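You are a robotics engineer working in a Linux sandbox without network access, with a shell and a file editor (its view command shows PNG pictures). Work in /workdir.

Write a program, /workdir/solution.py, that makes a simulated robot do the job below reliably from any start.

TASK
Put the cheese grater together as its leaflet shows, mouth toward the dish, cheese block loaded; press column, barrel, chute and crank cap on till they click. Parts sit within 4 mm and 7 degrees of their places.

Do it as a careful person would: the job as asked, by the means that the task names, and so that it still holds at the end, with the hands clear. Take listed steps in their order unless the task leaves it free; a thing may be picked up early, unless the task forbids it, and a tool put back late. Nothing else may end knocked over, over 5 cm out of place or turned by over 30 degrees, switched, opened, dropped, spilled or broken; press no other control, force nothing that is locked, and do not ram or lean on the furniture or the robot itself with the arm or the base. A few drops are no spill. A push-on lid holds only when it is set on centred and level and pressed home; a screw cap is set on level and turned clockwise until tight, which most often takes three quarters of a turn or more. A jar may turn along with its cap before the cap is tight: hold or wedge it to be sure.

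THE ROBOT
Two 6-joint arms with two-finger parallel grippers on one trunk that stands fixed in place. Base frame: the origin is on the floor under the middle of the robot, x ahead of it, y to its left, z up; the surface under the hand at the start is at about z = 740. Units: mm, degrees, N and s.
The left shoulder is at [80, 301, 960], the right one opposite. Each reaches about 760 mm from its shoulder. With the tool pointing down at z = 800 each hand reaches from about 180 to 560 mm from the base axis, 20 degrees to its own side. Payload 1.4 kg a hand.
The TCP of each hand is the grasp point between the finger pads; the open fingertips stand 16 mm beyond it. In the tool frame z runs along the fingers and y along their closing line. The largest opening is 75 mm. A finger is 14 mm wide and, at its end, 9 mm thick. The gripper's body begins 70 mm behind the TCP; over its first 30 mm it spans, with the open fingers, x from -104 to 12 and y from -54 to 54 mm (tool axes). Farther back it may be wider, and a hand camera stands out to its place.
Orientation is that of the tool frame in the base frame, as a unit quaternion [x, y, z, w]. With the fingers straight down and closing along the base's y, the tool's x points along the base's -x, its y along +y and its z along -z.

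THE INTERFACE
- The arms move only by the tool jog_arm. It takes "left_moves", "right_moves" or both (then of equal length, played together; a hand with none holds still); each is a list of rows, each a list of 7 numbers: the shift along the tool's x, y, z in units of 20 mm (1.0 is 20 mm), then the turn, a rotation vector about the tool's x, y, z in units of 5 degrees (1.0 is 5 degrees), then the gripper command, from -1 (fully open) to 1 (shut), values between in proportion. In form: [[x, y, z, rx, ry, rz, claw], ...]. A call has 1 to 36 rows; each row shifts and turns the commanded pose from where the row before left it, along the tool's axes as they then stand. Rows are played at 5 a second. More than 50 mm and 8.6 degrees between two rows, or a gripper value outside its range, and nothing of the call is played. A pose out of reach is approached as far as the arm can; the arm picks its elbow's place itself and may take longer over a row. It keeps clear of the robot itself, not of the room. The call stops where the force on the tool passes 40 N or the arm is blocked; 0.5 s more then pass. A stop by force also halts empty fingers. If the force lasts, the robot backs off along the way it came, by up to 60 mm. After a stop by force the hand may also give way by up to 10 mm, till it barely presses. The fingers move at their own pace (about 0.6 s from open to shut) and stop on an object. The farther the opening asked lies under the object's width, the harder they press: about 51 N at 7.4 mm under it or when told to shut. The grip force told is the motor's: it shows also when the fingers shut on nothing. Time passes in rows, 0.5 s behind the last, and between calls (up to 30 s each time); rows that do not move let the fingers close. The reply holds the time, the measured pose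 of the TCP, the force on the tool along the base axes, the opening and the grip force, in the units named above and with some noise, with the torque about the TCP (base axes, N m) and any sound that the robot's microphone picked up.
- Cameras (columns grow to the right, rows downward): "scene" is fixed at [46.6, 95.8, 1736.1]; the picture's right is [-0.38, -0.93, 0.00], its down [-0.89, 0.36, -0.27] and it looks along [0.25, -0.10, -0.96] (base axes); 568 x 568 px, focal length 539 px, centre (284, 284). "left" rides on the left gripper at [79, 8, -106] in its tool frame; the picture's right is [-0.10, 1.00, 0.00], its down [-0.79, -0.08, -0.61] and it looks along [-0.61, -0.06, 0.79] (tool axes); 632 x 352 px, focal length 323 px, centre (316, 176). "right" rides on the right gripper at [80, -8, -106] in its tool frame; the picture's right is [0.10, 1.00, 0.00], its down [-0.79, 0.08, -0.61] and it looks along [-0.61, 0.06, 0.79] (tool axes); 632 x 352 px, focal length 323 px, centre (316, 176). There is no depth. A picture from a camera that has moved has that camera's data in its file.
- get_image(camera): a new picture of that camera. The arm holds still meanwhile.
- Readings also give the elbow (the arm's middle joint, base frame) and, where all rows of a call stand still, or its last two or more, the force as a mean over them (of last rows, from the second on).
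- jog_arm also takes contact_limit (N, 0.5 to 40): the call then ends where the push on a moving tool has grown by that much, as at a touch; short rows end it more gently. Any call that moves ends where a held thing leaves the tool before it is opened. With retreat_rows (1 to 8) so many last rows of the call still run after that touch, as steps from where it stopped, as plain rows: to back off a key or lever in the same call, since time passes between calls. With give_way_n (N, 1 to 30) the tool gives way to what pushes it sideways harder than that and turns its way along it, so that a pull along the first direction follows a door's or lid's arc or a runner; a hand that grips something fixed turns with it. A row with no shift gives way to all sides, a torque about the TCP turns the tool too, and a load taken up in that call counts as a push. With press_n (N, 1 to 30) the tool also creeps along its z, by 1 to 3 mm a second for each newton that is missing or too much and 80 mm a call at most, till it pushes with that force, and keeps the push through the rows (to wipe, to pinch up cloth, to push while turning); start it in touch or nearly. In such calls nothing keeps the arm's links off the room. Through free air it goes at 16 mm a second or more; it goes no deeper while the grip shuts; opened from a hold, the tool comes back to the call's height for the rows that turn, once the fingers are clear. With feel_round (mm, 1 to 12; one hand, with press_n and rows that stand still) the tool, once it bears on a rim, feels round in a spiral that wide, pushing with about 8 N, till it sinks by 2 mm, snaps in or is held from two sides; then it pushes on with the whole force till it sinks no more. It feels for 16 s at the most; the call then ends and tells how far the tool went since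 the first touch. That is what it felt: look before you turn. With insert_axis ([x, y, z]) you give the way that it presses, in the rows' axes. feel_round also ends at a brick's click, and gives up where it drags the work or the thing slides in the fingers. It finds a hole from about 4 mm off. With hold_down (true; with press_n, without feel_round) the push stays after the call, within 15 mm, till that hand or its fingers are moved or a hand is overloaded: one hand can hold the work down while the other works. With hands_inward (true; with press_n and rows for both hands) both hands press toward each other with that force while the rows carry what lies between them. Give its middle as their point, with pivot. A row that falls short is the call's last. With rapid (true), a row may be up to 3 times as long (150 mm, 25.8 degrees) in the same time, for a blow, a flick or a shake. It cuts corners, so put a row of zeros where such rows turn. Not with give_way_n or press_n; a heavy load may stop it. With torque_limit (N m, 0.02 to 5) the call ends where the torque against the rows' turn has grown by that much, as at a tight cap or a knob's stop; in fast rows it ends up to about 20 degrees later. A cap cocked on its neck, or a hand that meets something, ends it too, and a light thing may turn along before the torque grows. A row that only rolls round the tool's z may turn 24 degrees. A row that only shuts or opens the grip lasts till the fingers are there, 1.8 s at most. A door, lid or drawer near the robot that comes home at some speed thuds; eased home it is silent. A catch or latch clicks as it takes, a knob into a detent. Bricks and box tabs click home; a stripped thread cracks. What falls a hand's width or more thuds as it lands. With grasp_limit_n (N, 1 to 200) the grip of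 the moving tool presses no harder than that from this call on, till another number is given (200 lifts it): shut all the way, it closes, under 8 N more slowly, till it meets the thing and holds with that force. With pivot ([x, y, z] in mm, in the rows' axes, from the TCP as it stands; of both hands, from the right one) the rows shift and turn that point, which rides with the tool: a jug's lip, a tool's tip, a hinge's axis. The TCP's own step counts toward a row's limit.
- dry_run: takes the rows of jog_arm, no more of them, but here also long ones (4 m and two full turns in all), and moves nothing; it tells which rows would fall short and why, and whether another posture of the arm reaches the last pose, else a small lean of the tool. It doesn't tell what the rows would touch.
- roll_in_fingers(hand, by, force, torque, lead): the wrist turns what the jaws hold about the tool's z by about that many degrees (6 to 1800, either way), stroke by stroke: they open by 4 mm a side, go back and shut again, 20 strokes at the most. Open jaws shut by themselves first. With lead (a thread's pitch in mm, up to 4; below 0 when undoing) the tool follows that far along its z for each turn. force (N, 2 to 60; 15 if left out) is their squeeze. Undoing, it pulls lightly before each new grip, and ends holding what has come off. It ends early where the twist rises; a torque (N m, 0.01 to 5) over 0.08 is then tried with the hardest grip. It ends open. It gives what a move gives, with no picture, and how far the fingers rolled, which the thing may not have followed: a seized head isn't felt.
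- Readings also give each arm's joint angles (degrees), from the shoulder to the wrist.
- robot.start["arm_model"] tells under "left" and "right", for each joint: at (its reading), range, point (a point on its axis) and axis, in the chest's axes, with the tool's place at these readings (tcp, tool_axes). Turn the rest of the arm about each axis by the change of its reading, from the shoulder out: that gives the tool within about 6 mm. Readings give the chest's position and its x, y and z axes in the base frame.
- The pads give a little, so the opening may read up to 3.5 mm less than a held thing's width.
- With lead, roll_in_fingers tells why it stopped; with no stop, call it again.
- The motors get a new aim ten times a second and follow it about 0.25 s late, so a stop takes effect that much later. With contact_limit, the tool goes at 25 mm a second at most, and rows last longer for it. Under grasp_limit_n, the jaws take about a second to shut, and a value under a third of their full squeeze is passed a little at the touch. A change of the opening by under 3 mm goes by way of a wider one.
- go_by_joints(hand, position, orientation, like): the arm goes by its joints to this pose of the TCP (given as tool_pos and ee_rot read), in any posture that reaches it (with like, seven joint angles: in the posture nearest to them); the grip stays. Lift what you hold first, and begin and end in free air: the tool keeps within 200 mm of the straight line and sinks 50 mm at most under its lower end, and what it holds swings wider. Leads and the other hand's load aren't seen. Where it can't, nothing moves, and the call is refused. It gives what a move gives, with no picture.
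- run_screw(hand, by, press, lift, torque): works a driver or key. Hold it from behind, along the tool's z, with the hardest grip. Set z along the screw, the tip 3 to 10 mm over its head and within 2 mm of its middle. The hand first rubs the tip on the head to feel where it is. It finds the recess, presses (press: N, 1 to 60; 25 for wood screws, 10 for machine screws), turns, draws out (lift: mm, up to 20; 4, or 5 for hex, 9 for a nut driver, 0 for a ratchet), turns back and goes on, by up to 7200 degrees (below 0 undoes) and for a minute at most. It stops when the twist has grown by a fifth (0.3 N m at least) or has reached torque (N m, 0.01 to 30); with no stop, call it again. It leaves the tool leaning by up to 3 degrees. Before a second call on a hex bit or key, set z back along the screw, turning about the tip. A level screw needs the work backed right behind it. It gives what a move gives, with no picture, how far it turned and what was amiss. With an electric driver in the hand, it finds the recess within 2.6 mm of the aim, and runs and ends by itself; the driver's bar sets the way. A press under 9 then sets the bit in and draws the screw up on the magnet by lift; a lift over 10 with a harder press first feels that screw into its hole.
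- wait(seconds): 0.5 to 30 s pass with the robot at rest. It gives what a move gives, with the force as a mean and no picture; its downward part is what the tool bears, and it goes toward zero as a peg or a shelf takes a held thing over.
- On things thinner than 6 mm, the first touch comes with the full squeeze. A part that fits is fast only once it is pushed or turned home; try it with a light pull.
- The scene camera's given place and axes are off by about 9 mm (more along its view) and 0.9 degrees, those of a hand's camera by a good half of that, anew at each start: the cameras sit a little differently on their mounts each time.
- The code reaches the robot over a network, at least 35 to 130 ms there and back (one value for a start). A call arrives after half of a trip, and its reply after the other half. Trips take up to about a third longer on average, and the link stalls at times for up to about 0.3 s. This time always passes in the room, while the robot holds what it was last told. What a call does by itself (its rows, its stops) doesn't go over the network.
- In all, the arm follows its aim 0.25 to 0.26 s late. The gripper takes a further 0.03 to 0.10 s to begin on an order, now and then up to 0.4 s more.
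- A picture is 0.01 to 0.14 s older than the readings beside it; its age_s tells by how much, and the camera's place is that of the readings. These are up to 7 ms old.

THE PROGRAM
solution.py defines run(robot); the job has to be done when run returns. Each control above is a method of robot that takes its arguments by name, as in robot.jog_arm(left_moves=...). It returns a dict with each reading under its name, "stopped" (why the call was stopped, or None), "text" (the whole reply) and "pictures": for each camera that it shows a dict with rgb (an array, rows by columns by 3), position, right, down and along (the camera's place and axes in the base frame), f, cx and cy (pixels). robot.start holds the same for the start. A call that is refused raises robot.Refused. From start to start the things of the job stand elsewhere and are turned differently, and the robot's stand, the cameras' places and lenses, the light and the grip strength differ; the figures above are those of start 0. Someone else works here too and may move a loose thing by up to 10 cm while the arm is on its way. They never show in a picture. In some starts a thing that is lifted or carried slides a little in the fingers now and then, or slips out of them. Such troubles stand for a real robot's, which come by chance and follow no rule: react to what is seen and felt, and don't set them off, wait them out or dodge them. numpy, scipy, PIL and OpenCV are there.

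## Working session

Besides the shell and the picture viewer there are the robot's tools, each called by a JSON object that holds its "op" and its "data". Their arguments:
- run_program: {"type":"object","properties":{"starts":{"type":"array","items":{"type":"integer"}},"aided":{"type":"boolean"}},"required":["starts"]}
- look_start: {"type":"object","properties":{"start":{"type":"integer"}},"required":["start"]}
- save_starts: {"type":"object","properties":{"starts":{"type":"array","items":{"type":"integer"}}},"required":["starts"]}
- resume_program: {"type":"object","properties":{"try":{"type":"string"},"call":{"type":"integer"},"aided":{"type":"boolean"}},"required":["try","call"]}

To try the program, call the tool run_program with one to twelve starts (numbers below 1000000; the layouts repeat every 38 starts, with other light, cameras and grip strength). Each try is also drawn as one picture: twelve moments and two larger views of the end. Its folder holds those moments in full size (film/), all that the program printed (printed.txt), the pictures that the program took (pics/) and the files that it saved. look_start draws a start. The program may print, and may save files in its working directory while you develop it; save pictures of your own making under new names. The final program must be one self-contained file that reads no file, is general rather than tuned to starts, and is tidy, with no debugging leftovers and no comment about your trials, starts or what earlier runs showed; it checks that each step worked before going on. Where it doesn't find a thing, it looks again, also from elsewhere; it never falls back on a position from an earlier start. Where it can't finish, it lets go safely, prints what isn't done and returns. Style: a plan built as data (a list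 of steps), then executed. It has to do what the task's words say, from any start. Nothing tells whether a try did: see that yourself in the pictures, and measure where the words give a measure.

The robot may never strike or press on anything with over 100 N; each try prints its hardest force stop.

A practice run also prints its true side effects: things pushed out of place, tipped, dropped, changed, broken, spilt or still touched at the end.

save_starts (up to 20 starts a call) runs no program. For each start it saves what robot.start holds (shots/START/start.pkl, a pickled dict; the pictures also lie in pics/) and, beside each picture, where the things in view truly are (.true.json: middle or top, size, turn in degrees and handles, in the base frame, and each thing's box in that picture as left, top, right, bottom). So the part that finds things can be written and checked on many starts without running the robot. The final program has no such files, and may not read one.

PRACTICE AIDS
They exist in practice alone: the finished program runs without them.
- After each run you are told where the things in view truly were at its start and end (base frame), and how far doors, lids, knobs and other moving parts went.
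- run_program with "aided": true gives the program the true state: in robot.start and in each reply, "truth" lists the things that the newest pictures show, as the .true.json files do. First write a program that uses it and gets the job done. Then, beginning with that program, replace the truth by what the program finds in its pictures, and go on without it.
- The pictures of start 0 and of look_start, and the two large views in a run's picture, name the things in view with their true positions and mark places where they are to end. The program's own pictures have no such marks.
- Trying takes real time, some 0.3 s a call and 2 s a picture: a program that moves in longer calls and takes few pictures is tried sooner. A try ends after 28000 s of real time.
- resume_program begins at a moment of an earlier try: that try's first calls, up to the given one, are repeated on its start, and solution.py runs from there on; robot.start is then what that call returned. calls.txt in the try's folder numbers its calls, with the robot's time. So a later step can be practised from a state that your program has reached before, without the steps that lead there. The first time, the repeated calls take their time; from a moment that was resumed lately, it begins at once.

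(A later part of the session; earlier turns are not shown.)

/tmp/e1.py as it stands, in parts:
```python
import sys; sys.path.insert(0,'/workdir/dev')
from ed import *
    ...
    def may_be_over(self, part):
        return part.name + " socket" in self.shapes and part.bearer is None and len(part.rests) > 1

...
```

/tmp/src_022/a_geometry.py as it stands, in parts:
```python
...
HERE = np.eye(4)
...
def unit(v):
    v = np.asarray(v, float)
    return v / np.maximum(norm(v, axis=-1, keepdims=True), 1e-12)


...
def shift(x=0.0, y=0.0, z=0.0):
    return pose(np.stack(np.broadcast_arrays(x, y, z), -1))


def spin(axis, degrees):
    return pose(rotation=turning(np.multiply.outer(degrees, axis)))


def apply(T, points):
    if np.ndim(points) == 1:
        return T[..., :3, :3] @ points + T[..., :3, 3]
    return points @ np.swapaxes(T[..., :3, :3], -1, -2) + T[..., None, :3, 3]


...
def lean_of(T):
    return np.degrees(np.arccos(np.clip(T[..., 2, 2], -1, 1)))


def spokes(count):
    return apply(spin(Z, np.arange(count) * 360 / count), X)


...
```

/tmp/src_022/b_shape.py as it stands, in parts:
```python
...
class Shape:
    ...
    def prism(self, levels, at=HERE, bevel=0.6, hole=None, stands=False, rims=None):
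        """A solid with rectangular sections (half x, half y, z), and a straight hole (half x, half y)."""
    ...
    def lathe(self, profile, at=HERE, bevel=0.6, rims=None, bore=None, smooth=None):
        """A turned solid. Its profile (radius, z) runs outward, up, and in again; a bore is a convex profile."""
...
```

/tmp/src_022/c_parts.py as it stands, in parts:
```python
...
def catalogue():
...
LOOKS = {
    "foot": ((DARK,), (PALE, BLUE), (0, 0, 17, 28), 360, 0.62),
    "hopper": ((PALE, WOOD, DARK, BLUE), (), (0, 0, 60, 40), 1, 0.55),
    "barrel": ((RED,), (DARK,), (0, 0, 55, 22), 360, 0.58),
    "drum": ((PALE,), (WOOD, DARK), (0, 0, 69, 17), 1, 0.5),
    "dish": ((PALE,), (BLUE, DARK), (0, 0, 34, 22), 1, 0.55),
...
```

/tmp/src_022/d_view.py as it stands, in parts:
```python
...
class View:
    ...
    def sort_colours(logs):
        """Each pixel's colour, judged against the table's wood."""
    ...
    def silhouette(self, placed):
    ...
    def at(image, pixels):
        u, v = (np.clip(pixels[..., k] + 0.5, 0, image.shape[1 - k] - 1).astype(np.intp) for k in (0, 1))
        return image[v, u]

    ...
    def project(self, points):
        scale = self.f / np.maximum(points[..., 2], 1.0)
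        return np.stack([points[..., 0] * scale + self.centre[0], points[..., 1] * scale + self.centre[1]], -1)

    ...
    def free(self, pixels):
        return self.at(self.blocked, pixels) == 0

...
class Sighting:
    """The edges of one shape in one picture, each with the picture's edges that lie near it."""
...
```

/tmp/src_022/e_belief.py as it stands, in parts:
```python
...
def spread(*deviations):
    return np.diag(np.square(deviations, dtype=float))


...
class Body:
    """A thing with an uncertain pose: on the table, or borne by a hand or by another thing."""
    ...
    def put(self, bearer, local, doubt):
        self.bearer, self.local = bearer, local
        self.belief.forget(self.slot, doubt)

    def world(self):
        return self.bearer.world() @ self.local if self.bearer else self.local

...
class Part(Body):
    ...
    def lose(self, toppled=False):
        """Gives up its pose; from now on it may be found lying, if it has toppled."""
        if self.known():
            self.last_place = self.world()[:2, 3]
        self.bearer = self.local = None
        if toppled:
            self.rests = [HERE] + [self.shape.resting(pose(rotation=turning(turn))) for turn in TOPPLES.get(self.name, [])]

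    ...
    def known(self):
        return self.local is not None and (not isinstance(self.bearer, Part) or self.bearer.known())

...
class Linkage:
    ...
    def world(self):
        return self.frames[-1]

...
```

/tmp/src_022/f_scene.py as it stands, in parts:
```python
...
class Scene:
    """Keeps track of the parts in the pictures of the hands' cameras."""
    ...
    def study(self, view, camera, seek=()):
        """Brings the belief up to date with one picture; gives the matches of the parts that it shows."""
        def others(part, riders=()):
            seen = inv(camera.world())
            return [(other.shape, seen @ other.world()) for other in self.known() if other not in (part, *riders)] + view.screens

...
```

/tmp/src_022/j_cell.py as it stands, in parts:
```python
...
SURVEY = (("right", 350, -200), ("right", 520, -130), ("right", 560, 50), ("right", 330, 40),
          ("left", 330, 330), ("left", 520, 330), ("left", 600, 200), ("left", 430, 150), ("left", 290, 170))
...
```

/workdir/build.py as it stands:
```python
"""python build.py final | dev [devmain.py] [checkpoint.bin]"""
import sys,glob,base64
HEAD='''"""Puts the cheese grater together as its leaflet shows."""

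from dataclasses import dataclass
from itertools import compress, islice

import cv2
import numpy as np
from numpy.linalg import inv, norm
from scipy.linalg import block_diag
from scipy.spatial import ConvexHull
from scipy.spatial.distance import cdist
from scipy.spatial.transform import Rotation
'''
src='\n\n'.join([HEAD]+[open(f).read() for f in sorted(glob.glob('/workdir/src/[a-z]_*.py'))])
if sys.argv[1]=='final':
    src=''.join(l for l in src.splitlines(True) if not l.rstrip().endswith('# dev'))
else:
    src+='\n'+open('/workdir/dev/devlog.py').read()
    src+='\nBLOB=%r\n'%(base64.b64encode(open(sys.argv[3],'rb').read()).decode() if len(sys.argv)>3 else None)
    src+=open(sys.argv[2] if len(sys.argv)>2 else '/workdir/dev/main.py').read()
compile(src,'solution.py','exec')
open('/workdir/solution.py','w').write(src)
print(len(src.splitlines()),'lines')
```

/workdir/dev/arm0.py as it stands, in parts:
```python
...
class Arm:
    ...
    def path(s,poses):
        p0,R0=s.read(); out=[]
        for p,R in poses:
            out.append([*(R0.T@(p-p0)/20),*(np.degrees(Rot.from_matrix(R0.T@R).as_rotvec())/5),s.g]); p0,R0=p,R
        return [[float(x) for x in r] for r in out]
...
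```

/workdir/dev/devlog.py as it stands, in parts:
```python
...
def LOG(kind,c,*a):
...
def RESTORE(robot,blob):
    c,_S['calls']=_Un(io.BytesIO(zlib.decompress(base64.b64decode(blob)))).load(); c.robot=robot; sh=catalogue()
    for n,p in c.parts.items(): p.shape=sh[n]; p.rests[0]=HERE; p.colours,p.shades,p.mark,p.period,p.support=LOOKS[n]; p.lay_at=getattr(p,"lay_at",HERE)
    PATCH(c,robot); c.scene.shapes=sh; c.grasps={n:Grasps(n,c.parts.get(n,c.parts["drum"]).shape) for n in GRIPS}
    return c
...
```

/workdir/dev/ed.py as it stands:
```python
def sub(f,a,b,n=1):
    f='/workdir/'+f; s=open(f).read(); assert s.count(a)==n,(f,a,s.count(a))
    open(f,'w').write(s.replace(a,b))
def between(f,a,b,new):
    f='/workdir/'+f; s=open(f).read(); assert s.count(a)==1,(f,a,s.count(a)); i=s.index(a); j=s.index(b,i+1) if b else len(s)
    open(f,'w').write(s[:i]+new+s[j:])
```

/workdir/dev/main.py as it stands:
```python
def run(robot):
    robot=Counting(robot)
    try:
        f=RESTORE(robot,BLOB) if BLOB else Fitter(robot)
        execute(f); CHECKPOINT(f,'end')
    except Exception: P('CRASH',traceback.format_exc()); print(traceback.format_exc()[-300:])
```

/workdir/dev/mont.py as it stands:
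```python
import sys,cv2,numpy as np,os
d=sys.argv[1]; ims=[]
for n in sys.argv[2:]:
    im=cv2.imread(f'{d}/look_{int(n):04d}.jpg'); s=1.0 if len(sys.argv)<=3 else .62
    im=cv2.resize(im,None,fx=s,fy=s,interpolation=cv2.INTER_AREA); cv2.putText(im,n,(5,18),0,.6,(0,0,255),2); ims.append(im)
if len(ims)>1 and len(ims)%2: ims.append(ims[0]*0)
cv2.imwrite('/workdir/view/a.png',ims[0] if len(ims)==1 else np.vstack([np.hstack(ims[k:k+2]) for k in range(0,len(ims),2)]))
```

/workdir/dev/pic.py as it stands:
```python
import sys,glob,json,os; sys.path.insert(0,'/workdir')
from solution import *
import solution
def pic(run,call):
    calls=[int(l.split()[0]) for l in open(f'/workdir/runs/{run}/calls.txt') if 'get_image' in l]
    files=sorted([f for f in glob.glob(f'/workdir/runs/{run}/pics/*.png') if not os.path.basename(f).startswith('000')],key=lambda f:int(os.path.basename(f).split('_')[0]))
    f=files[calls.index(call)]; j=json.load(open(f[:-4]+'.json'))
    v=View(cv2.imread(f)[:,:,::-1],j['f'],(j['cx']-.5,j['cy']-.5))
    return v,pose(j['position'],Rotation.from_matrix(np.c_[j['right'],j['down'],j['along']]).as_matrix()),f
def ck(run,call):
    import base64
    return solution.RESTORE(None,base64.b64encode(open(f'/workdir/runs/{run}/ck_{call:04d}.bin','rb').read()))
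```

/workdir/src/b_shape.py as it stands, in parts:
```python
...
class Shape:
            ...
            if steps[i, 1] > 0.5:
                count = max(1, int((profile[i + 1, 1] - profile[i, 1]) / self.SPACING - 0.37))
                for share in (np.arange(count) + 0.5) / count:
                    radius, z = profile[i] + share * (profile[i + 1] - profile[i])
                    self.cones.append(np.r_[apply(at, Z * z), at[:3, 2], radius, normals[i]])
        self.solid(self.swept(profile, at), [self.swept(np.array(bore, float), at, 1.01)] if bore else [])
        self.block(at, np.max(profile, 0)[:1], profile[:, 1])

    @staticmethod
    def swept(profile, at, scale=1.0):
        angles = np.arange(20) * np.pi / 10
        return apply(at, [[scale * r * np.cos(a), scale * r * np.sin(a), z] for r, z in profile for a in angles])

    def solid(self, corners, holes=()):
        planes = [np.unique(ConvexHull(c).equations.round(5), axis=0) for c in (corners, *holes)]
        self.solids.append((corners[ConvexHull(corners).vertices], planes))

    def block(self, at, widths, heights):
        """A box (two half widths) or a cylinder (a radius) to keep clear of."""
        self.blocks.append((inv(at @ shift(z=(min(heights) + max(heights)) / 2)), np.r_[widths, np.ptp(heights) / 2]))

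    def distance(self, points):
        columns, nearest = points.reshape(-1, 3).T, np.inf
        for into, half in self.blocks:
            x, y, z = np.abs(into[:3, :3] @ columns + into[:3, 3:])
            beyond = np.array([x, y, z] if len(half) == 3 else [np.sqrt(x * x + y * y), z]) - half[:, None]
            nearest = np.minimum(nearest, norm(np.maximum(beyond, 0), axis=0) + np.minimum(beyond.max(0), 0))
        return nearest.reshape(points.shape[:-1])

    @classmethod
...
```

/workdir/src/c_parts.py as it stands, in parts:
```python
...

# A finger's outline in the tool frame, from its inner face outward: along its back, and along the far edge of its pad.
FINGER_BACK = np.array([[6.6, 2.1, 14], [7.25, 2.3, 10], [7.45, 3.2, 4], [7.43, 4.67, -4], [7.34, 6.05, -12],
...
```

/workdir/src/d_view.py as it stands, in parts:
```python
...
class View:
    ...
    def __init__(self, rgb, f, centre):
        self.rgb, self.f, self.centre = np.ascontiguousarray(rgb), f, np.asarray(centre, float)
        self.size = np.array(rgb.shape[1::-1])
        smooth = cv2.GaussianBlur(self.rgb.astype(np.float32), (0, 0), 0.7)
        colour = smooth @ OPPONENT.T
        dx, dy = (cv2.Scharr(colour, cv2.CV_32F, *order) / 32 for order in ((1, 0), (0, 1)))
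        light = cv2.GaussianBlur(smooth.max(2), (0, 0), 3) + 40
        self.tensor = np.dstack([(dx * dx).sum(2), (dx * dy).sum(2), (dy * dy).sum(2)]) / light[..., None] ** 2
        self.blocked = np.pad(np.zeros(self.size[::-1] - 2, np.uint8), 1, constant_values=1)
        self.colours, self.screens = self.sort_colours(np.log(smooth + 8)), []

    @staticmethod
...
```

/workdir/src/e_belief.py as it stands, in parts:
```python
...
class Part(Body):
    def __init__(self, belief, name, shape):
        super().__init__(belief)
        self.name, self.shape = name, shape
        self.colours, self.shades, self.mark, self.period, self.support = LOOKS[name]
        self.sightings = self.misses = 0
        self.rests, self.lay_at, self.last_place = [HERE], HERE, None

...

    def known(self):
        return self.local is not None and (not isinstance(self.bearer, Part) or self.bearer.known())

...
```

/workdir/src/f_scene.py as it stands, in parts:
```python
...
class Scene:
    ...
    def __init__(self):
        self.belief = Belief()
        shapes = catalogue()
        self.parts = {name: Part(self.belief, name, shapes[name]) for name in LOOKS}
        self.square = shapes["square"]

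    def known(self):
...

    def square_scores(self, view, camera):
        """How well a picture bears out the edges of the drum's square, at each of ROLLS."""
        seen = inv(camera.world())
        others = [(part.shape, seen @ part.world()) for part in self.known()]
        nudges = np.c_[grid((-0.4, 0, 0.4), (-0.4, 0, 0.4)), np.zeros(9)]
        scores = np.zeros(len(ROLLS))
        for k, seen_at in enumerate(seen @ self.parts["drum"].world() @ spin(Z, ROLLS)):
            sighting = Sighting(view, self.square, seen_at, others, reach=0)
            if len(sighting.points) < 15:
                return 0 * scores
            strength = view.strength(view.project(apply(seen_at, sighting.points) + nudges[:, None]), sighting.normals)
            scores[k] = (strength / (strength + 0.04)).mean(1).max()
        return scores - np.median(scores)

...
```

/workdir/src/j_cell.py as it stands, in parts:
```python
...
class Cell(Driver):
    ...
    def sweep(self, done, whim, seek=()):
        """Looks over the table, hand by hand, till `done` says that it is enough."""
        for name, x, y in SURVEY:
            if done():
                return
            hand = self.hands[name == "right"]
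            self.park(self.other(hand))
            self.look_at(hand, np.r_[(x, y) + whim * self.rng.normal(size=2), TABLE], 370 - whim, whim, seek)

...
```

```bash
cd /workdir; export OMP_NUM_THREADS=1 OPENBLAS_NUM_THREADS=1; sed -i "s#f='/workdir/'+f;#f='/workdir/'+(f if '/' in f else 'src/'+f+'.py');#" dev/ed.py; python /tmp/e1.py && python build.py dev; cat > dev/endtest.py <<'E'
import sys; sys.path.insert(0,'/workdir/dev')
from pic import *
import re
run,name=sys.argv[1:3]; a,b=map(int,sys.argv[3:5])
out=[]
solution.LOG=lambda k,c,*x: out.append(x) if k=='end' else None
for l in open(f'/workdir/runs/{run}/log.txt'):
    m=re.match(r'\[(\d+) \d+s\] LOOK (\w) .*\b'+name+':',l)
    if not m or not a<=int(m[1])<=b: continue
    c=int(m[1]); v,cam,f=pic(run,c)
    sc=Scene(); p=sc.parts[name]; sc.parts={name:p}; p.lose(toppled=True); B=Body(sc.belief); B.put(None,cam,spread(5,5,5,2,2,2))
    out.clear(); ms=sc.study(v,B)
    if name in ms: W=p.world(); S=inv(B.world())@W; print(c,W[:3,3],'lean',round(lean_of(W)),'d',round(norm(S[:3,3])),'cos',round(S[:3,2]@unit(S[:3,3]),2),out)
E
python dev/endtest.py 022_start76 cap 0 2215 2>&1 | cut -c1-130 | grep "(" | head -90
```

```text
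2458 lines
102 [395.5  31.1 750.1] lean 90 d 279 cos -0.91 [('cap', np.float64(0.04), np.False_)]
258 [406.9 346.6 740.4] lean 3 d 243 cos -0.82 [('cap', np.float64(0.01), np.False_)]
264 [408.9 345.5 740.5] lean 3 d 210 cos -0.76 [('cap', np.float64(0.0), np.False_)]
275 [408.5 345.8 740.5] lean 3 d 235 cos -0.8 [('cap', np.float64(0.0), np.False_)]
283 [379.3  32.4 749.9] lean 90 d 303 cos -0.8 [('cap', np.float64(0.05), np.True_)]
302 [399.2 348.8 740. ] lean 1 d 383 cos -0.89 [('cap', np.float64(0.0), np.False_)]
392 [431.1 -13.3 750.3] lean 90 d 250 cos -0.83 [('cap', np.float64(0.01), np.True_)]
473 [411.5   5.6 739.8] lean 1 d 298 cos -0.87 [('cap', np.float64(0.07), np.False_)]
842 [410.  351.3 740. ] lean 0 d 194 cos -0.99 [('cap', np.float64(0.0), np.False_)]
847 [410.3 353.  740.5] lean 1 d 163 cos -0.98 [('cap', np.float64(0.0), np.False_)]
874 [382.9  20.9 750.2] lean 88 d 225 cos -0.8 [('cap', np.float64(0.08), np.False_)]
879 [382.6  25.9 750.2] lean 89 d 184 cos -0.82 [('cap', np.float64(0.04), np.False_)]
902 [408.9  65.7 755.2] lean 180 d 179 cos 1.0 [('cap', np.float64(0.97), np.False_)]
906 [412.5  57.2 754.4] lean 179 d 297 cos 0.78 [('cap', np.float64(0.87), np.False_)]
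910 [409.   63.1 755.2] lean 180 d 182 cos 0.92 [('cap', np.float64(0.82), np.False_)]
915 [410.4  63.5 755.1] lean 179 d 151 cos 0.87 [('cap', np.float64(0.79), np.False_)]
945 [407.5  60.5 755.1] lean 179 d 179 cos 0.9 [('cap', np.float64(0.79), np.False_)]
948 [412.4  67.4 755.2] lean 180 d 181 cos 1.0 [('cap', np.float64(0.96), np.False_)]
953 [412.3  65.7 755.2] lean 180 d 150 cos 1.0 [('cap', np.float64(0.92), np.False_)]
984 [406.   43.3 750.2] lean 90 d 219 cos -0.82 [('cap', np.float64(0.02), np.True_)]
1014 [411.3  66.5 755.2] lean 180 d 182 cos 1.0 [('cap', np.float64(0.96), np.False_)]
1022 [412.6  65.3 755.3] lean 179 d 182 cos 1.0 [('cap', np.float64(0.95), np.False_)]
1026 [425.2  46.9 754.4] lean 180 d 300 cos 0.7 [('cap', np.float64(0.88), np.False_)]
1030 [409.   62.6 755.3] lean 179 d 182 cos 0.99 [('cap', np.float64(0.92), np.False_)]
1035 [411.4  62.8 755.3] lean 180 d 148 cos 0.96 [('cap', np.float64(0.81), np.False_)]
1060 [411.5  64.  755.3] lean 179 d 175 cos 0.98 [('cap', np.float64(0.89), np.False_)]
1063 [412.2  69.7 754.7] lean 180 d 180 cos 1.0 [('cap', np.float64(0.95), np.False_)]
1069 [412.8  66.8 755.2] lean 180 d 151 cos 1.0 [('cap', np.float64(0.94), np.False_)]
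1098 [406.3  53.7 750.1] lean 89 d 207 cos -0.85 [('cap', np.float64(0.05), np.True_)]
1103 [401.4  45.4 750.2] lean 90 d 187 cos -0.82 [('cap', np.float64(0.03), np.True_)]
1134 [411.9  66.  755.2] lean 180 d 182 cos 1.0 [('cap', np.float64(0.95), np.False_)]
1138 [422.5  46.4 754.4] lean 180 d 295 cos 0.84 [('cap', np.float64(0.86), np.False_)]
1142 [409.1  63.6 755.3] lean 178 d 182 cos 1.0 [('cap', np.float64(0.92), np.False_)]
1148 [414.   65.  754.7] lean 180 d 146 cos 0.96 [('cap', np.float64(0.79), np.False_)]
1174 [411.7  64.8 755.3] lean 180 d 175 cos 0.98 [('cap', np.float64(0.82), np.False_)]
1179 [423.   65.  754.7] lean 180 d 199 cos 0.57 [('cap', np.float64(0.79), np.False_)]
1226 [411.   55.8 739.8] lean 1 d 204 cos -0.63 [('cap', np.float64(0.07), np.False_)]
1233 [412.7  52.3 750.1] lean 92 d 163 cos 0.89 [('cap', np.float64(0.88), np.True_)]
1259 [417.4  65.4 739.7] lean 2 d 199 cos -0.59 [('cap', np.float64(0.18), np.False_)]
1969 [410.3  63.7 750.1] lean 92 d 194 cos 0.92 [('cap', np.float64(0.92), np.True_)]
```

```bash
cd /workdir; export OMP_NUM_THREADS=1 OPENBLAS_NUM_THREADS=1; cat > /tmp/e2.py <<'E'
import sys; sys.path.insert(0,'/workdir/dev')
from ed import *
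sub('c_parts','''(*LOOKS, "square", "cap socket", "chute socket")}
    s["square"].SPACING, s["cap socket"].SPACING, s["cap"].SPACING = 0.8, 0.8, 1.3
''','''(*LOOKS, "square")}
    s["square"].SPACING, s["cap"].SPACING = 0.8, 1.3
''')
sub('c_parts','''    s["cap socket"].lathe([(3.8, 3), (3.8, 0), (10.2, 0), (10.2, 3)], bevel=0.2, rims=[1], smooth=[])
''','')
sub('c_parts','''    s["chute socket"].prism([(23.5, 20.4, -3), (23.5, 20.4, 0)], spin(X, 180), bevel=0.2, hole=(20.1, 17.2), rims=[])
''','')
sub('c_parts','''# A finger's outline''','''# Two parts look alike either way up, but for a socket underneath: points just inside its rim, and just outside.
RING = spokes(36)
SQUARE_RING = RING / np.abs(RING).max(1, keepdims=True)
SOCKETS = {"cap": np.array([2.2 * RING, 6 * RING]), "chute": SQUARE_RING * np.array([[[18.6, 15.7, 0]], [[21.6, 18.6, 0]]])}

# A finger's outline''')
sub('d_view','''        self.colours, self.screens = self.sort_colours(np.log(smooth + 8)), []
''','''        self.logs = np.log(smooth + 8)
        self.colours, self.screens = self.sort_colours(self.logs), []
''')
between('f_scene','    def may_be_over(self, part):','    def square_scores','''    @staticmethod
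    def check_end(view, part, seen_at, others):
        """Turns a part over in the belief if the end that the camera sees has a socket and should not, or the other way."""
        under = seen_at[:3, 2] @ seen_at[:3, 3] > 0
        end_at = seen_at if under else seen_at @ part.over
        pixels = view.project(apply(end_at, SOCKETS[part.name]))
        shown = (view.free(pixels) & (view.at(view.silhouette(others), pixels) == 0)).all(0)
        if shown.mean() > 0.7 and end_at[:3, 2] @ end_at[:3, 3] > 0.0025 * np.sum(end_at[:3, 3] ** 2):
            contrast = np.percentile(np.abs(np.subtract(*view.at(view.logs[..., 0], pixels[:, shown]))), 60)
            LOG("end", None, part.name, round(float(contrast), 2), bool(under))  # dev
            if contrast < 0.06 if under else contrast > 0.14:
                part.turn_over()

''')
sub('f_scene','''            if part.name in matches and self.may_be_over(part):
                self.check_end(view, part, matches[part.name].seen_at, inv(camera.world()), others(part))
''','''            if part.name in matches and part.may_be_over():
                self.check_end(view, part, inv(camera.world()) @ part.world(), others(part))
''')
sub('f_scene','self.may_be_over(part)','part.may_be_over()')
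sub('f_scene','''        self.shapes = catalogue()
        self.parts = {name: Part(self.belief, name, self.shapes[name]) for name in LOOKS}
''','''        shapes = catalogue()
        self.parts = {name: Part(self.belief, name, shapes[name]) for name in LOOKS}
        self.square = shapes["square"]
''')
sub('f_scene','Sighting(view, self.shapes["square"], seen_at','Sighting(view, self.square, seen_at')
between('e_belief','    def turn_over(self):','    def known(self):','''    def may_be_over(self):
        return self.name in SOCKETS and self.bearer is None and len(self.rests) > 1

    def turn_over(self):
        self.reframe(self.over)
        self.lay_at = self.lay_at @ self.over

''')
sub('e_belief','''        self.sightings = self.misses = 0
''','''        self.over = shift(z=2 * shape.middle[2]) @ spin(X, 180)
        self.sightings = self.misses = 0
''')
sub('dev/devlog.py',"c.scene.shapes=sh","c.scene.square=sh['square']")
sub('dev/devlog.py',"p.rests[0]=HERE;","p.rests[0]=HERE; p.over=shift(z=2*p.shape.middle[2])@spin(X,180);")
E
python /tmp/e2.py && python build.py dev; sed -i "s/print(c,W\[:3,3\],'lean',round(lean_of(W)),'d',round(norm(S\[:3,3\])),'cos',round(S\[:3,2\]@unit(S\[:3,3\]),2),out)/out and print(f'{c}:l{lean_of(W):.0f},d{norm(S[:3,3]):.0f},{out[0][1]}',end='  ')/" dev/endtest.py; python dev/endtest.py 022_start76 cap 0 2215; echo; echo;  python dev/endtest.py 022_start76 chute 0 1300
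```

```text
2465 lines
102:l90,d279,0.09  258:l3,d243,0.03  264:l3,d210,0.03  275:l3,d235,0.03  283:l90,d292,0.09  392:l90,d238,0.09  473:l1,d298,0.04  842:l0,d194,0.02  847:l1,d163,0.02  874:l92,d214,0.14  879:l91,d173,0.17  902:l180,d179,1.18  906:l179,d297,0.68  910:l180,d182,1.07  915:l179,d151,0.93  945:l179,d179,0.84  948:l180,d181,1.32  953:l180,d150,1.2  984:l90,d207,0.15  1014:l180,d182,1.31  1022:l179,d182,1.32  1030:l179,d182,1.18  1035:l180,d148,0.87  1060:l179,d175,0.97  1063:l180,d180,1.35  1069:l180,d151,1.32  1098:l91,d195,0.16  1103:l90,d176,0.21  1134:l180,d182,1.2  1138:l180,d295,0.78  1142:l178,d182,1.18  1148:l180,d146,0.78  1174:l180,d175,1.06  1179:l180,d199,0.77  1226:l1,d204,0.05  1233:l92,d163,0.87  1259:l178,d190,0.19  1969:l92,d194,0.97  
Still running in the background as job /tmp/bash_jobs.1000/4faa60492ec0 (pid 2089).
```

```bash
cd /workdir; cat /tmp/bash_jobs.1000/4faa60492ec0/stdout | tail -1; kill -- -$(cat /tmp/bash_jobs.1000/4faa60492ec0/pid); python - <<'E'
import cv2,numpy as np
ims=[]
for c in (874,879,978,984,1098,1103,1226,1259):
    im=cv2.imread(f'runs/022_start76/look_{c:04d}.jpg'); b,g,r=cv2.split(im.astype(int))
    m=np.uint8((r>1.9*g)&(r>50)); n,l,st,ce=cv2.connectedComponentsWithStats(m)
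    k=min([k for k in range(1,n) if st[k,4]>400],key=lambda k:np.hypot(*(ce[k]-(632,250))))
    x,y=np.int32(ce[k]); ims.append(cv2.resize(np.pad(im,((80,80),(80,80),(0,0)))[y:y+160,x:x+160],None,fx=2,fy=2,interpolation=cv2.INTER_CUBIC))
cv2.imwrite('view/a.png',np.vstack([np.hstack(ims[:4]),np.hstack(ims[4:])]))
E
```

```text
152:l0,d313,0.01  223:l0,d259,0.01  232:l0,d240,0.0  254:l0,d257,0.0  280:l0,d330,0.03  283:l2,d257,0.03  286:l0,d305,0.01  787:l0,d345,0.06  bash: kill: (-2089) - No such process
```

View /workdir/view/a.png

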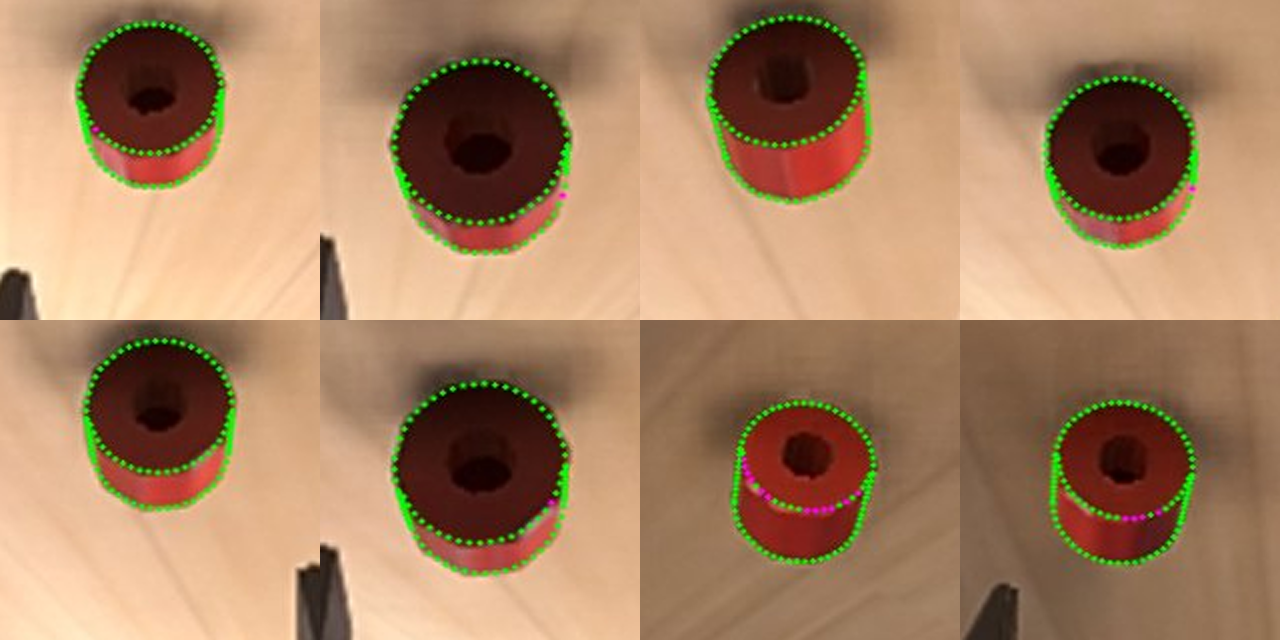

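```bash
cd /workdir; export OMP_NUM_THREADS=1 OPENBLAS_NUM_THREADS=1; sed -i 's/pixels\[:, shown\]))), 60)/pixels[:, shown]))), 85)/; s/if contrast < 0.06 if under else contrast > 0.14:/if contrast < 0.1 if under else contrast > 0.22:/' src/f_scene.py; python build.py dev; (timeout 200 python dev/endtest.py 022_start76 cap 840 885; timeout 100 python dev/endtest.py 022_start76 cap 250 280; timeout 200 python dev/endtest.py 022_start76 cap 978 990 ) & (timeout 250 python dev/endtest.py 022_start76 chute 150 290;  timeout 100 python dev/endtest.py 022_start76 cap 1095 1105) ; wait
```

```text
2465 lines
842:l0,d194,0.02  847:l1,d163,0.05  874:l92,d214,0.25  879:l91,d173,0.27  258:l3,d243,0.05  264:l3,d210,0.03  275:l3,d235,0.04  984:l90,d207,0.3  152:l0,d313,0.02  223:l0,d259,0.01  232:l0,d240,0.0  254:l0,d257,0.0  280:l0,d330,0.05  283:l2,d257,0.16  286:l0,d305,0.04  1098:l91,d195,0.26  1103:l90,d176,0.29  
```

```bash
cd /workdir; sed -i 's/np.array(\[2.2 \* RING, 6 \* RING\])/np.array([1.8 * RING, 6 * RING])/' src/c_parts.py; sed -i 's/else contrast > 0.22:/else contrast > 0.2:/' src/f_scene.py; grep "^\[23[0-9][0-9] .*\(LOOK\|STEP\)" runs/022_start76/log.txt | sed 's/[a-z]*:0\.[0-9]*\/[0-9]*\/[0-9]* //g' | cut -c1-120 | tail -28; rm -f view/a.png; python dev/mont.py runs/022_start76 2306 2309 2346 2349 2>&1 | tail -1
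```

```text
[2300 3367s] LOOK r | miss ['cap'] lost [] cap(s0.38 n86 u5 c1.00 v1.00)
[2303 3372s] LOOK r | miss ['cap'] lost [] cap(s0.45 n92 u2 c1.00 v1.00)
[2306 3377s] LOOK r | miss [] lost ['cap'] drum(s0.35 n160 u14 c1.00 v0.43)
[2309 3382s] LOOK r | miss [] lost ['cap']
[2312 3387s] LOOK r  | miss [] lost ['cap']
[2315 3391s] LOOK r | miss [] lost ['cap'] drum(s0.36 n140 u2 c1.00 v0.40)
[2319 3399s] LOOK l | miss [] lost ['cap']
[2322 3405s] LOOK l  | miss [] lost ['cap']
[2325 3411s] LOOK l | miss [] lost ['cap']
[2328 3416s] LOOK l | miss [] lost ['cap']
[2331 3421s] LOOK l | miss [] lost ['cap']
[2331 3421s] STEP put the cap in its place
[2333 3423s] LOOK l | miss [] lost []
[2336 3431s] LOOK l | miss [] lost [] cap(s0.25 n43 u3 c0.00 v0.54)
[2339 3440s] LOOK l | miss ['cap'] lost [] cap(s0.39 n78 u2 c0.00 v1.00)
[2342 3443s] LOOK l | miss ['cap'] lost [] cap(s0.43 n78 u3 c0.00 v1.00)
[2346 3452s] LOOK r | miss [] lost ['cap']
[2349 3458s] LOOK r | miss [] lost ['cap']
[2352 3462s] LOOK r  | miss [] lost ['cap']
[2355 3467s] LOOK r | miss [] lost ['cap']
[2359 3478s] LOOK l  | miss [] lost ['cap']
[2362 3482s] LOOK l  | miss [] lost ['cap']
[2365 3487s] LOOK l  | miss [] lost ['cap']
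[2368 3493s] LOOK l | miss [] lost ['cap']
[2371 3498s] LOOK l | miss [] lost ['cap']
[2375 3508s] LOOK r | miss ['cap'] lost [] drum(s0.01 n108 u0 c1.00 v0.51) cap(s0.52 n63 u7 c1.00 v1.00)
[2376 3514s] STEP end
```

View /workdir/view/a.png

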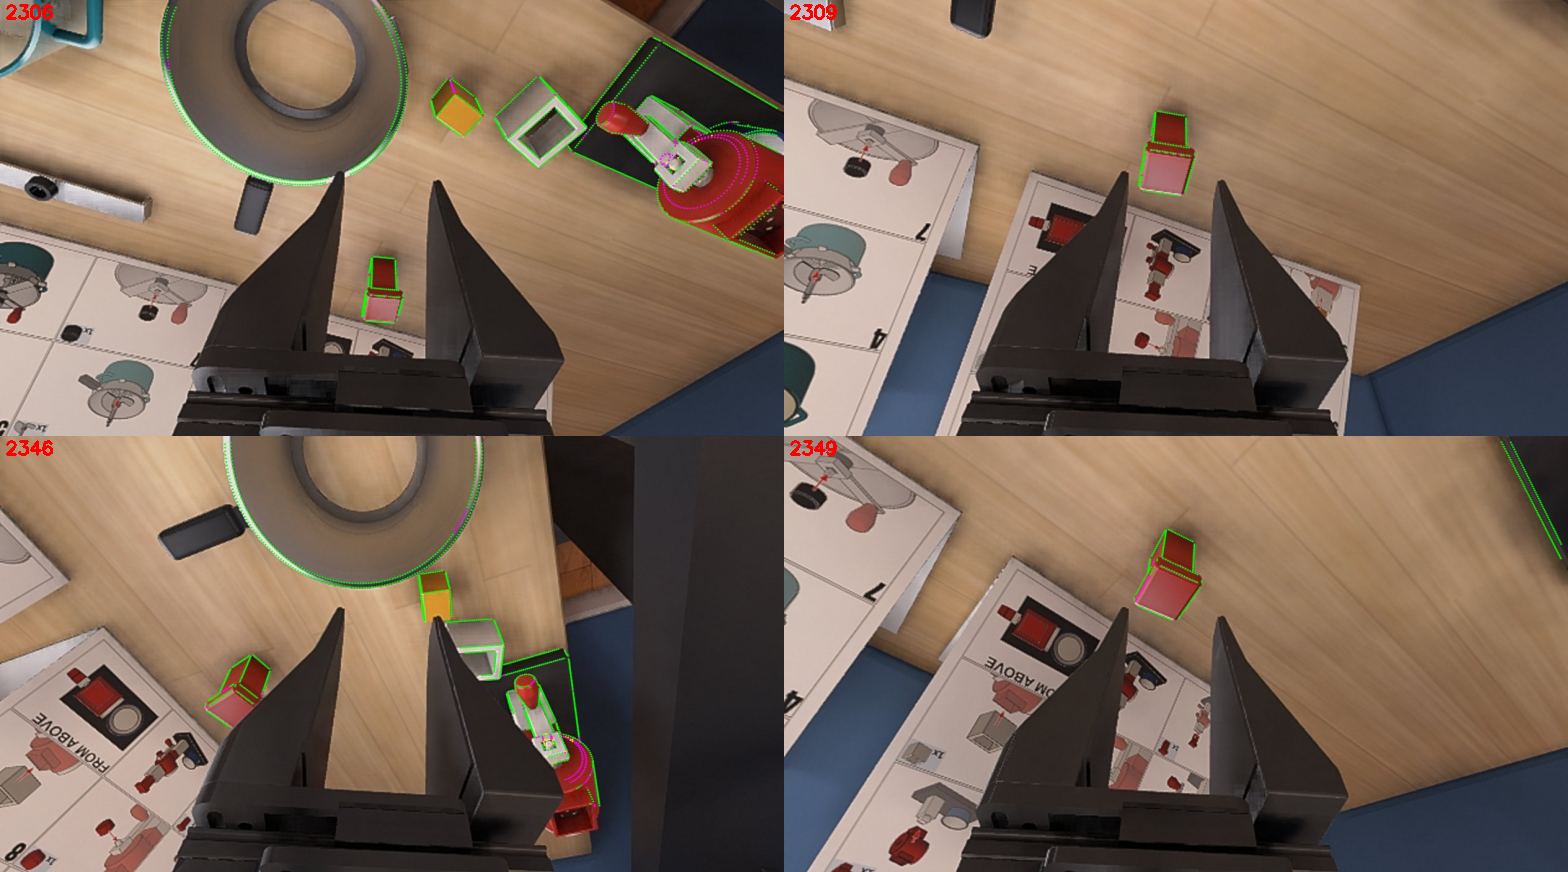

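```bash
cd /workdir; export OMP_NUM_THREADS=1 OPENBLAS_NUM_THREADS=1; cat > /tmp/e3.py <<'E'
import sys; sys.path.insert(0,'/workdir/dev')
from ed import *
sub('j_cell','''REST = ''','''FRINGE = (("left", 260, 370), ("left", 250, 110), ("right", 250, -30), ("right", 260, -200))
REST = ''')
sub('j_cell','for name, x, y in SURVEY:','for name, x, y in SURVEY + FRINGE * (whim > 0):')
E
python /tmp/e3.py; python build.py dev; cat dev/fake.py; (timeout 280 python dev/fake.py 2 | tail -3) & (timeout 280 python dev/fake.py 30 | tail -3); wait
```

```text
2466 lines
# smoke test: kinematic fake robot, truth-seeded belief
import sys,os,pickle,json,time; sys.path.insert(0,'/workdir'); D='/tmp/fk'+os.environ.get('FK',''); os.makedirs(D,exist_ok=True); os.chdir(D)
from solution import *
import solution
solution.CHECKPOINT=lambda c,t:solution.P('STEP',t)
def true_pose(t): return standing(t['centre'][0],t['centre'][1],t['yaw'])
def layout(s):
    d=[t for c in ('scene','left','right') for t in json.load(open(f'/workdir/shots/{s}/pics/000_{c}.true.json'))['things']]
    T={solution._NAMES.get(t['name'],t['name']):true_pose(t) for t in d}; T['hopper']=T['mill hopper']@shift(-35); room=Room()
    room.wall=T['hopper'][1,3]+708; room.leaflet=T['hopper'][0,3]+35+230; room.mill=T['hopper'][1,3]-80
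    return {n:T[n] for n in LOOKS},room
class Fake:
    Refused=RuntimeError
    def __init__(s,k):
        s.start=pickle.load(open(f'/workdir/shots/{k}/start.pkl','rb')); s.r={k:v for k,v in s.start.items()}; s.r['text']=''; s.r['stopped']=None; s.width={}; s.cmd={}; s.want=0
    def jog_arm(s,**kw):
        for h in SIDES:
            if h+'_moves' in kw:
                T=pose(s.r[h+'_tool_pos'],Rotation.from_quat(s.r[h+'_ee_rot']).as_matrix()); assert 0<len(kw[h+'_moves'])<=36
                q=joints_for(SIDES[h],T); C=s.cmd.get(h,T); H=np.array([.1,.2,.12,.7,.5,.6])
                for row in kw[h+'_moves']:
                    st=np.array(row[:6])*Driver.ROW; assert norm(st[:3])<=50 and norm(st[3:])<=8.6,st
                    C=C@from_step(st); c=joints_for(SIDES[h],C); q=np.clip(q,c-H,c+H)
                s.cmd[h]=C; T=linkage(SIDES[h],q)[-1]; s.r[h+'_joint angles']=list(np.insert(q,2,0).round(1))
                if row[6]<1: s.width[h]=0
                s.r[h+'_tool_pos']=list(T[:3,3].round(1)); s.r[h+'_ee_rot']=list(Rotation.from_matrix(T[:3,:3]).as_quat().round(3)); s.r[h+'_finger_gap']=max((1-row[6])*37.5,s.want*(row[6]==1))
        return s.r
    def get_image(s,camera): return s.r
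def seeded(k):
    f=Fitter(Counting(Fake(k))); T,f.room=layout(k)
    for n,p in f.parts.items(): p.lay(T[n],1,1); p.sightings=5
    pl=[T[n][:2,3] for n in T if n!='hopper']; f.span=np.min(pl,0),np.max(pl,0)
    def look(hand,seek=()):
        for p in f.parts.values(): p.sightings+=1
        return {n:None for n in f.parts}
    f.look=look; slide=f.slide; leave=f.leave
    def l2(j,short):
        leave(j,0)
    f.leave=l2
    def d2(j,t): f.clicks+=1; return t
    f.drive=f.pinch=d2
    seize=f.seize
    def p2(part,move): f.robot.r.want=move.width; seize(part,move)
    f.seize=p2; f.view=None; f.scene.square_scores=lambda *a:1.0*(np.abs(ROLLS-1)<.5)
    return f
if __name__=='__main__':
    for k in map(int,sys.argv[1:]):
        f=seeded(k); t=time.time(); solution._S['calls']=0; solution.P('=====',k); execute(f); print(k,'calls',solution._S['calls'],'secs',round(time.time()-t),flush=True)
the grater is put together
30 calls 438 secs 21
the grater is put together
2 calls 500 secs 33
```

{"op": "run_program", "data": {"starts": [78,81,106,99,112], "aided": true}}

```text
start 78: the program ran to its end; ended at 1169 s after 865 calls; force stops 0; side effects: none; picture: runs/023_start78/film.png
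truly, at the start (base frame, mm): grater foot middle [322.0, 68.0, 758.0], turned -89.0 degrees; cheese dish middle [447.0, 172.0, 757.0], turned 105.0 degrees; grater drum middle [323.0, -101.0, 788.0], turned -157.0 degrees; grater crank middle [610.0, 143.0, 759.0], turned 114.0 degrees; cheese block middle [396.0, -97.0, 758.0], turned 136.0 degrees; cheese pusher middle [618.0, -164.0, 771.0], turned -25.0 degrees; grater column middle [535.0, -33.0, 774.0], turned 165.0 degrees; grater barrel middle [346.0, 358.0, 783.0], turned -133.0 degrees; crank cap middle [564.0, -98.0, 747.0], turned 141.0 degrees; feed chute middle [447.0, 59.0, 761.0], turned -174.0 degrees; mill hopper middle [415.0, -280.0, 770.0], turned 0.0 degrees; cast iron pot middle [385.0, -485.0, 778.0], turned -90.0 degrees
truly, at the end (base frame, mm): grater foot middle [322.0, 68.0, 758.0], turned -89.0 degrees; cheese dish middle [321.0, 103.0, 770.0], turned 91.0 degrees; grater drum middle [323.0, 20.0, 860.0], turned -178.0 degrees; grater crank middle [328.0, -26.0, 834.0], turned 20.0 degrees; cheese block middle [324.0, 24.0, 903.0], turned 93.0 degrees; cheese pusher middle [324.0, 22.0, 952.0], turned -87.0 degrees; grater column middle [323.0, 23.0, 793.0], turned 91.0 degrees; grater barrel middle [322.0, 27.0, 856.0], turned -88.0 degrees; crank cap middle [324.0, -26.0, 860.0], turned -178.0 degrees; feed chute middle [323.0, 22.0, 914.0], turned -87.0 degrees; mill hopper middle [415.0, -280.0, 770.0], turned 0.0 degrees; cast iron pot middle [385.0, -485.0, 778.0], turned -90.0 degrees
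setback: the pusher is not where it was
the grater is put together

start 81: the program ran to its end; ended at 1185 s after 882 calls; force stops 0; side effects: none; picture: runs/023_start81/film.png
truly, at the start (base frame, mm): grater foot middle [309.0, 169.0, 758.0], turned 93.0 degrees; cheese dish middle [424.0, 134.0, 757.0], turned 91.0 degrees; grater drum middle [472.0, 230.0, 788.0], turned -94.0 degrees; grater crank middle [504.0, 40.0, 759.0], turned 148.0 degrees; cheese block middle [541.0, 158.0, 758.0], turned 36.0 degrees; cheese pusher middle [321.0, -54.0, 771.0], turned 10.0 degrees; grater column middle [246.0, 0.0, 774.0], turned -82.0 degrees; grater barrel middle [362.0, 342.0, 783.0], turned 36.0 degrees; crank cap middle [239.0, 322.0, 747.0], turned -61.0 degrees; feed chute middle [395.0, -37.0, 761.0], turned 141.0 degrees; mill hopper middle [365.0, -230.0, 770.0], turned 0.0 degrees
truly, at the end (base frame, mm): grater foot middle [314.0, 102.0, 758.0], turned 102.0 degrees; cheese dish middle [321.0, 66.0, 770.0], turned 7.0 degrees; grater drum middle [304.0, 150.0, 861.0], turned 14.0 degrees; grater crank middle [292.0, 194.0, 834.0], turned -117.0 degrees; cheese pusher middle [304.0, 150.0, 953.0], turned 105.0 degrees; grater column middle [305.0, 146.0, 793.0], turned 12.0 degrees; grater barrel middle [306.0, 143.0, 857.0], turned 103.0 degrees; crank cap middle [293.0, 195.0, 860.0], turned -167.0 degrees; feed chute middle [305.0, 149.0, 914.0], turned 105.0 degrees; mill hopper middle [365.0, -230.0, 770.0], turned 0.0 degrees; cast iron pot middle [335.0, -435.0, 778.0], turned -90.0 degrees; cross bar middle [530.0, -410.0, 751.0], turned -180.0 degrees
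setback: a move was stopped: stopped in row 1 (right hand): the held thing left the tool; the commanded pose is now the measured one
the grater is put together

start 106: the program ran to its end; ended at 1706 s after 1339 calls; force stops 1, the hardest at 40 N; side effects: none; picture: runs/023_start106/film.png
truly, at the start (base frame, mm): grater foot middle [288.0, 81.0, 758.0], turned 6.0 degrees; cheese dish middle [357.0, -55.0, 757.0], turned -119.0 degrees; grater drum middle [270.0, 331.0, 788.0], turned -103.0 degrees; grater crank middle [410.0, 318.0, 759.0], turned 16.0 degrees; cheese block middle [456.0, 121.0, 758.0], turned -9.0 degrees; cheese pusher middle [327.0, -147.0, 771.0], turned 155.0 degrees; grater column middle [271.0, 209.0, 774.0], turned -143.0 degrees; grater barrel middle [357.0, 214.0, 783.0], turned -142.0 degrees; crank cap middle [517.0, 33.0, 747.0], turned 61.0 degrees; feed chute middle [475.0, -83.0, 761.0], turned -137.0 degrees; mill hopper middle [365.0, -280.0, 770.0], turned 0.0 degrees; cast iron pot middle [335.0, -485.0, 778.0], turned -90.0 degrees; cross bar middle [530.0, -460.0, 751.0], turned -180.0 degrees; sieve disc middle [300.0, -665.0, 751.0], turned 90.0 degrees; mill paddle middle [435.0, -670.0, 786.0], turned 120.0 degrees; mill crank middle [535.0, -641.0, 760.0], turned -90.0 degrees
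truly, at the end (base frame, mm): grater foot middle [323.0, 119.0, 758.0], turned -64.0 degrees; cheese dish middle [307.0, 151.0, 770.0], turned -153.0 degrees; grater drum middle [344.0, 78.0, 860.0], turned 27.0 degrees; grater crank middle [367.0, 38.0, 834.0], turned 69.0 degrees; cheese pusher middle [345.0, 81.0, 952.0], turned 117.0 degrees; grater column middle [343.0, 79.0, 793.0], turned -152.0 degrees; grater barrel middle [342.0, 82.0, 856.0], turned -63.0 degrees; crank cap middle [366.0, 34.0, 860.0], turned 25.0 degrees; feed chute middle [344.0, 79.0, 914.0], turned -63.0 degrees; mill hopper middle [365.0, -280.0, 770.0], turned 0.0 degrees; cast iron pot middle [335.0, -485.0, 778.0], turned -90.0 degrees
setback: a move was stopped: stopped in row 2 (left hand): the force on the tool passed its limit at 40 N (the readings are from after the stop); the commanded pose is now the measured one
setback: the chute did not go in
the grater is put together

start 99: the program ran to its end; ended at 861 s after 432 calls; force stops 0; side effects: none; picture: runs/023_start99/film.png
truly, at the start (base frame, mm): grater foot middle [340.0, 85.0, 758.0], turned -95.0 degrees; cheese dish middle [454.0, 162.0, 757.0], turned 85.0 degrees; grater drum middle [521.0, 398.0, 788.0], turned 66.0 degrees; grater crank middle [321.0, 298.0, 759.0], turned -140.0 degrees; cheese block middle [502.0, -50.0, 758.0], turned -102.0 degrees; cheese pusher middle [578.0, 46.0, 771.0], turned -101.0 degrees; grater column middle [300.0, 398.0, 774.0], turned -142.0 degrees; grater barrel middle [432.0, 298.0, 783.0], turned -90.0 degrees; crank cap middle [446.0, 88.0, 747.0], turned -165.0 degrees; feed chute middle [350.0, -57.0, 761.0], turned 13.0 degrees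; mill hopper middle [415.0, -230.0, 770.0], turned 0.0 degrees; cheese grater leaflet middle [757.0, 140.0, 873.0], turned -85.0 degrees
truly, at the end (base frame, mm): grater foot middle [340.0, 85.0, 758.0], turned -95.0 degrees; cheese dish middle [345.0, 121.0, 770.0], turned -11.0 degrees; grater drum middle [521.0, 398.0, 788.0], turned 66.0 degrees; grater crank middle [321.0, 298.0, 759.0], turned -140.0 degrees; cheese block middle [502.0, -50.0, 758.0], turned -102.0 degrees; cheese pusher middle [544.0, -28.0, 760.0], turned -68.0 degrees; grater column middle [336.0, 40.0, 793.0], turned 175.0 degrees; grater barrel middle [617.0, 16.0, 772.0], turned 59.0 degrees; crank cap middle [446.0, 88.0, 747.0], turned -165.0 degrees; feed chute middle [462.0, 7.0, 761.0], turned 40.0 degrees; mill hopper middle [415.0, -230.0, 770.0], turned 0.0 degrees; cast iron pot middle [385.0, -435.0, 778.0], turned -90.0 degrees
setback: the barrel slipped from the fingers
setback: the barrel cannot be stood up
setback: the barrel cannot be stood up
setback: the barrel cannot be stood up
setback: the barrel cannot be stood up
setback: the barrel cannot be stood up
setback: the barrel cannot be stood up
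setback: no grasp takes the barrel to its place
setback: no grasp takes the barrel to its place
setback: no grasp takes the barrel to its place
setback: no grasp takes the barrel to its place
setback: no grasp takes the barrel to its place
not done: put the barrel in its place; put the drum in its place; put the crank in its place; put the cap in its place; put the chute in its place; put the cheese in its place; put the pusher in its place

start 112: the program ran to its end; ended at 176 s after 152 calls; force stops 0; side effects: none; picture: runs/023_start112/film.png
truly, at the start (base frame, mm): grater foot middle [389.0, 179.0, 758.0], turned -97.0 degrees; cheese dish middle [366.0, 388.0, 757.0], turned -108.0 degrees; grater drum middle [574.0, 407.0, 788.0], turned -1.0 degrees; grater crank middle [659.0, 178.0, 759.0], turned -124.0 degrees; cheese block middle [482.0, 278.0, 758.0], turned -2.0 degrees; grater column middle [569.0, 264.0, 774.0], turned 36.0 degrees; grater barrel middle [651.0, 299.0, 783.0], turned -17.0 degrees; crank cap middle [489.0, 142.0, 747.0], turned 160.0 degrees; feed chute middle [355.0, 19.0, 761.0], turned -12.0 degrees; mill hopper middle [465.0, -180.0, 770.0], turned 0.0 degrees; cast iron pot middle [435.0, -385.0, 778.0], turned -90.0 degrees
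truly, at the end (base frame, mm): grater foot middle [389.0, 179.0, 758.0], turned -97.0 degrees; cheese dish middle [394.0, 214.0, 770.0], turned 154.0 degrees; grater drum middle [574.0, 407.0, 788.0], turned -1.0 degrees; grater crank middle [659.0, 178.0, 759.0], turned -124.0 degrees; cheese block middle [482.0, 278.0, 758.0], turned -2.0 degrees; cheese pusher middle [585.0, 153.0, 771.0], turned 133.0 degrees; grater column middle [569.0, 264.0, 774.0], turned 36.0 degrees; grater barrel middle [651.0, 299.0, 783.0], turned -17.0 degrees; crank cap middle [489.0, 142.0, 747.0], turned 160.0 degrees; feed chute middle [355.0, 19.0, 761.0], turned -12.0 degrees; cast iron pot middle [435.0, -385.0, 778.0], turned -90.0 degrees; mill hopper middle [465.0, -180.0, 770.0], turned 0.0 degrees
setback: no grasp takes the column to its place
setback: no grasp takes the column to its place
setback: no grasp takes the column to its place
setback: no grasp takes the column to its place
setback: no grasp takes the column to its place
setback: no grasp takes the column to its place
not done: put the column in its place; put the barrel in its place; put the drum in its place; put the crank in its place; put the cap in its place; put the chute in its place; put the cheese in its place; put the pusher in its place
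```

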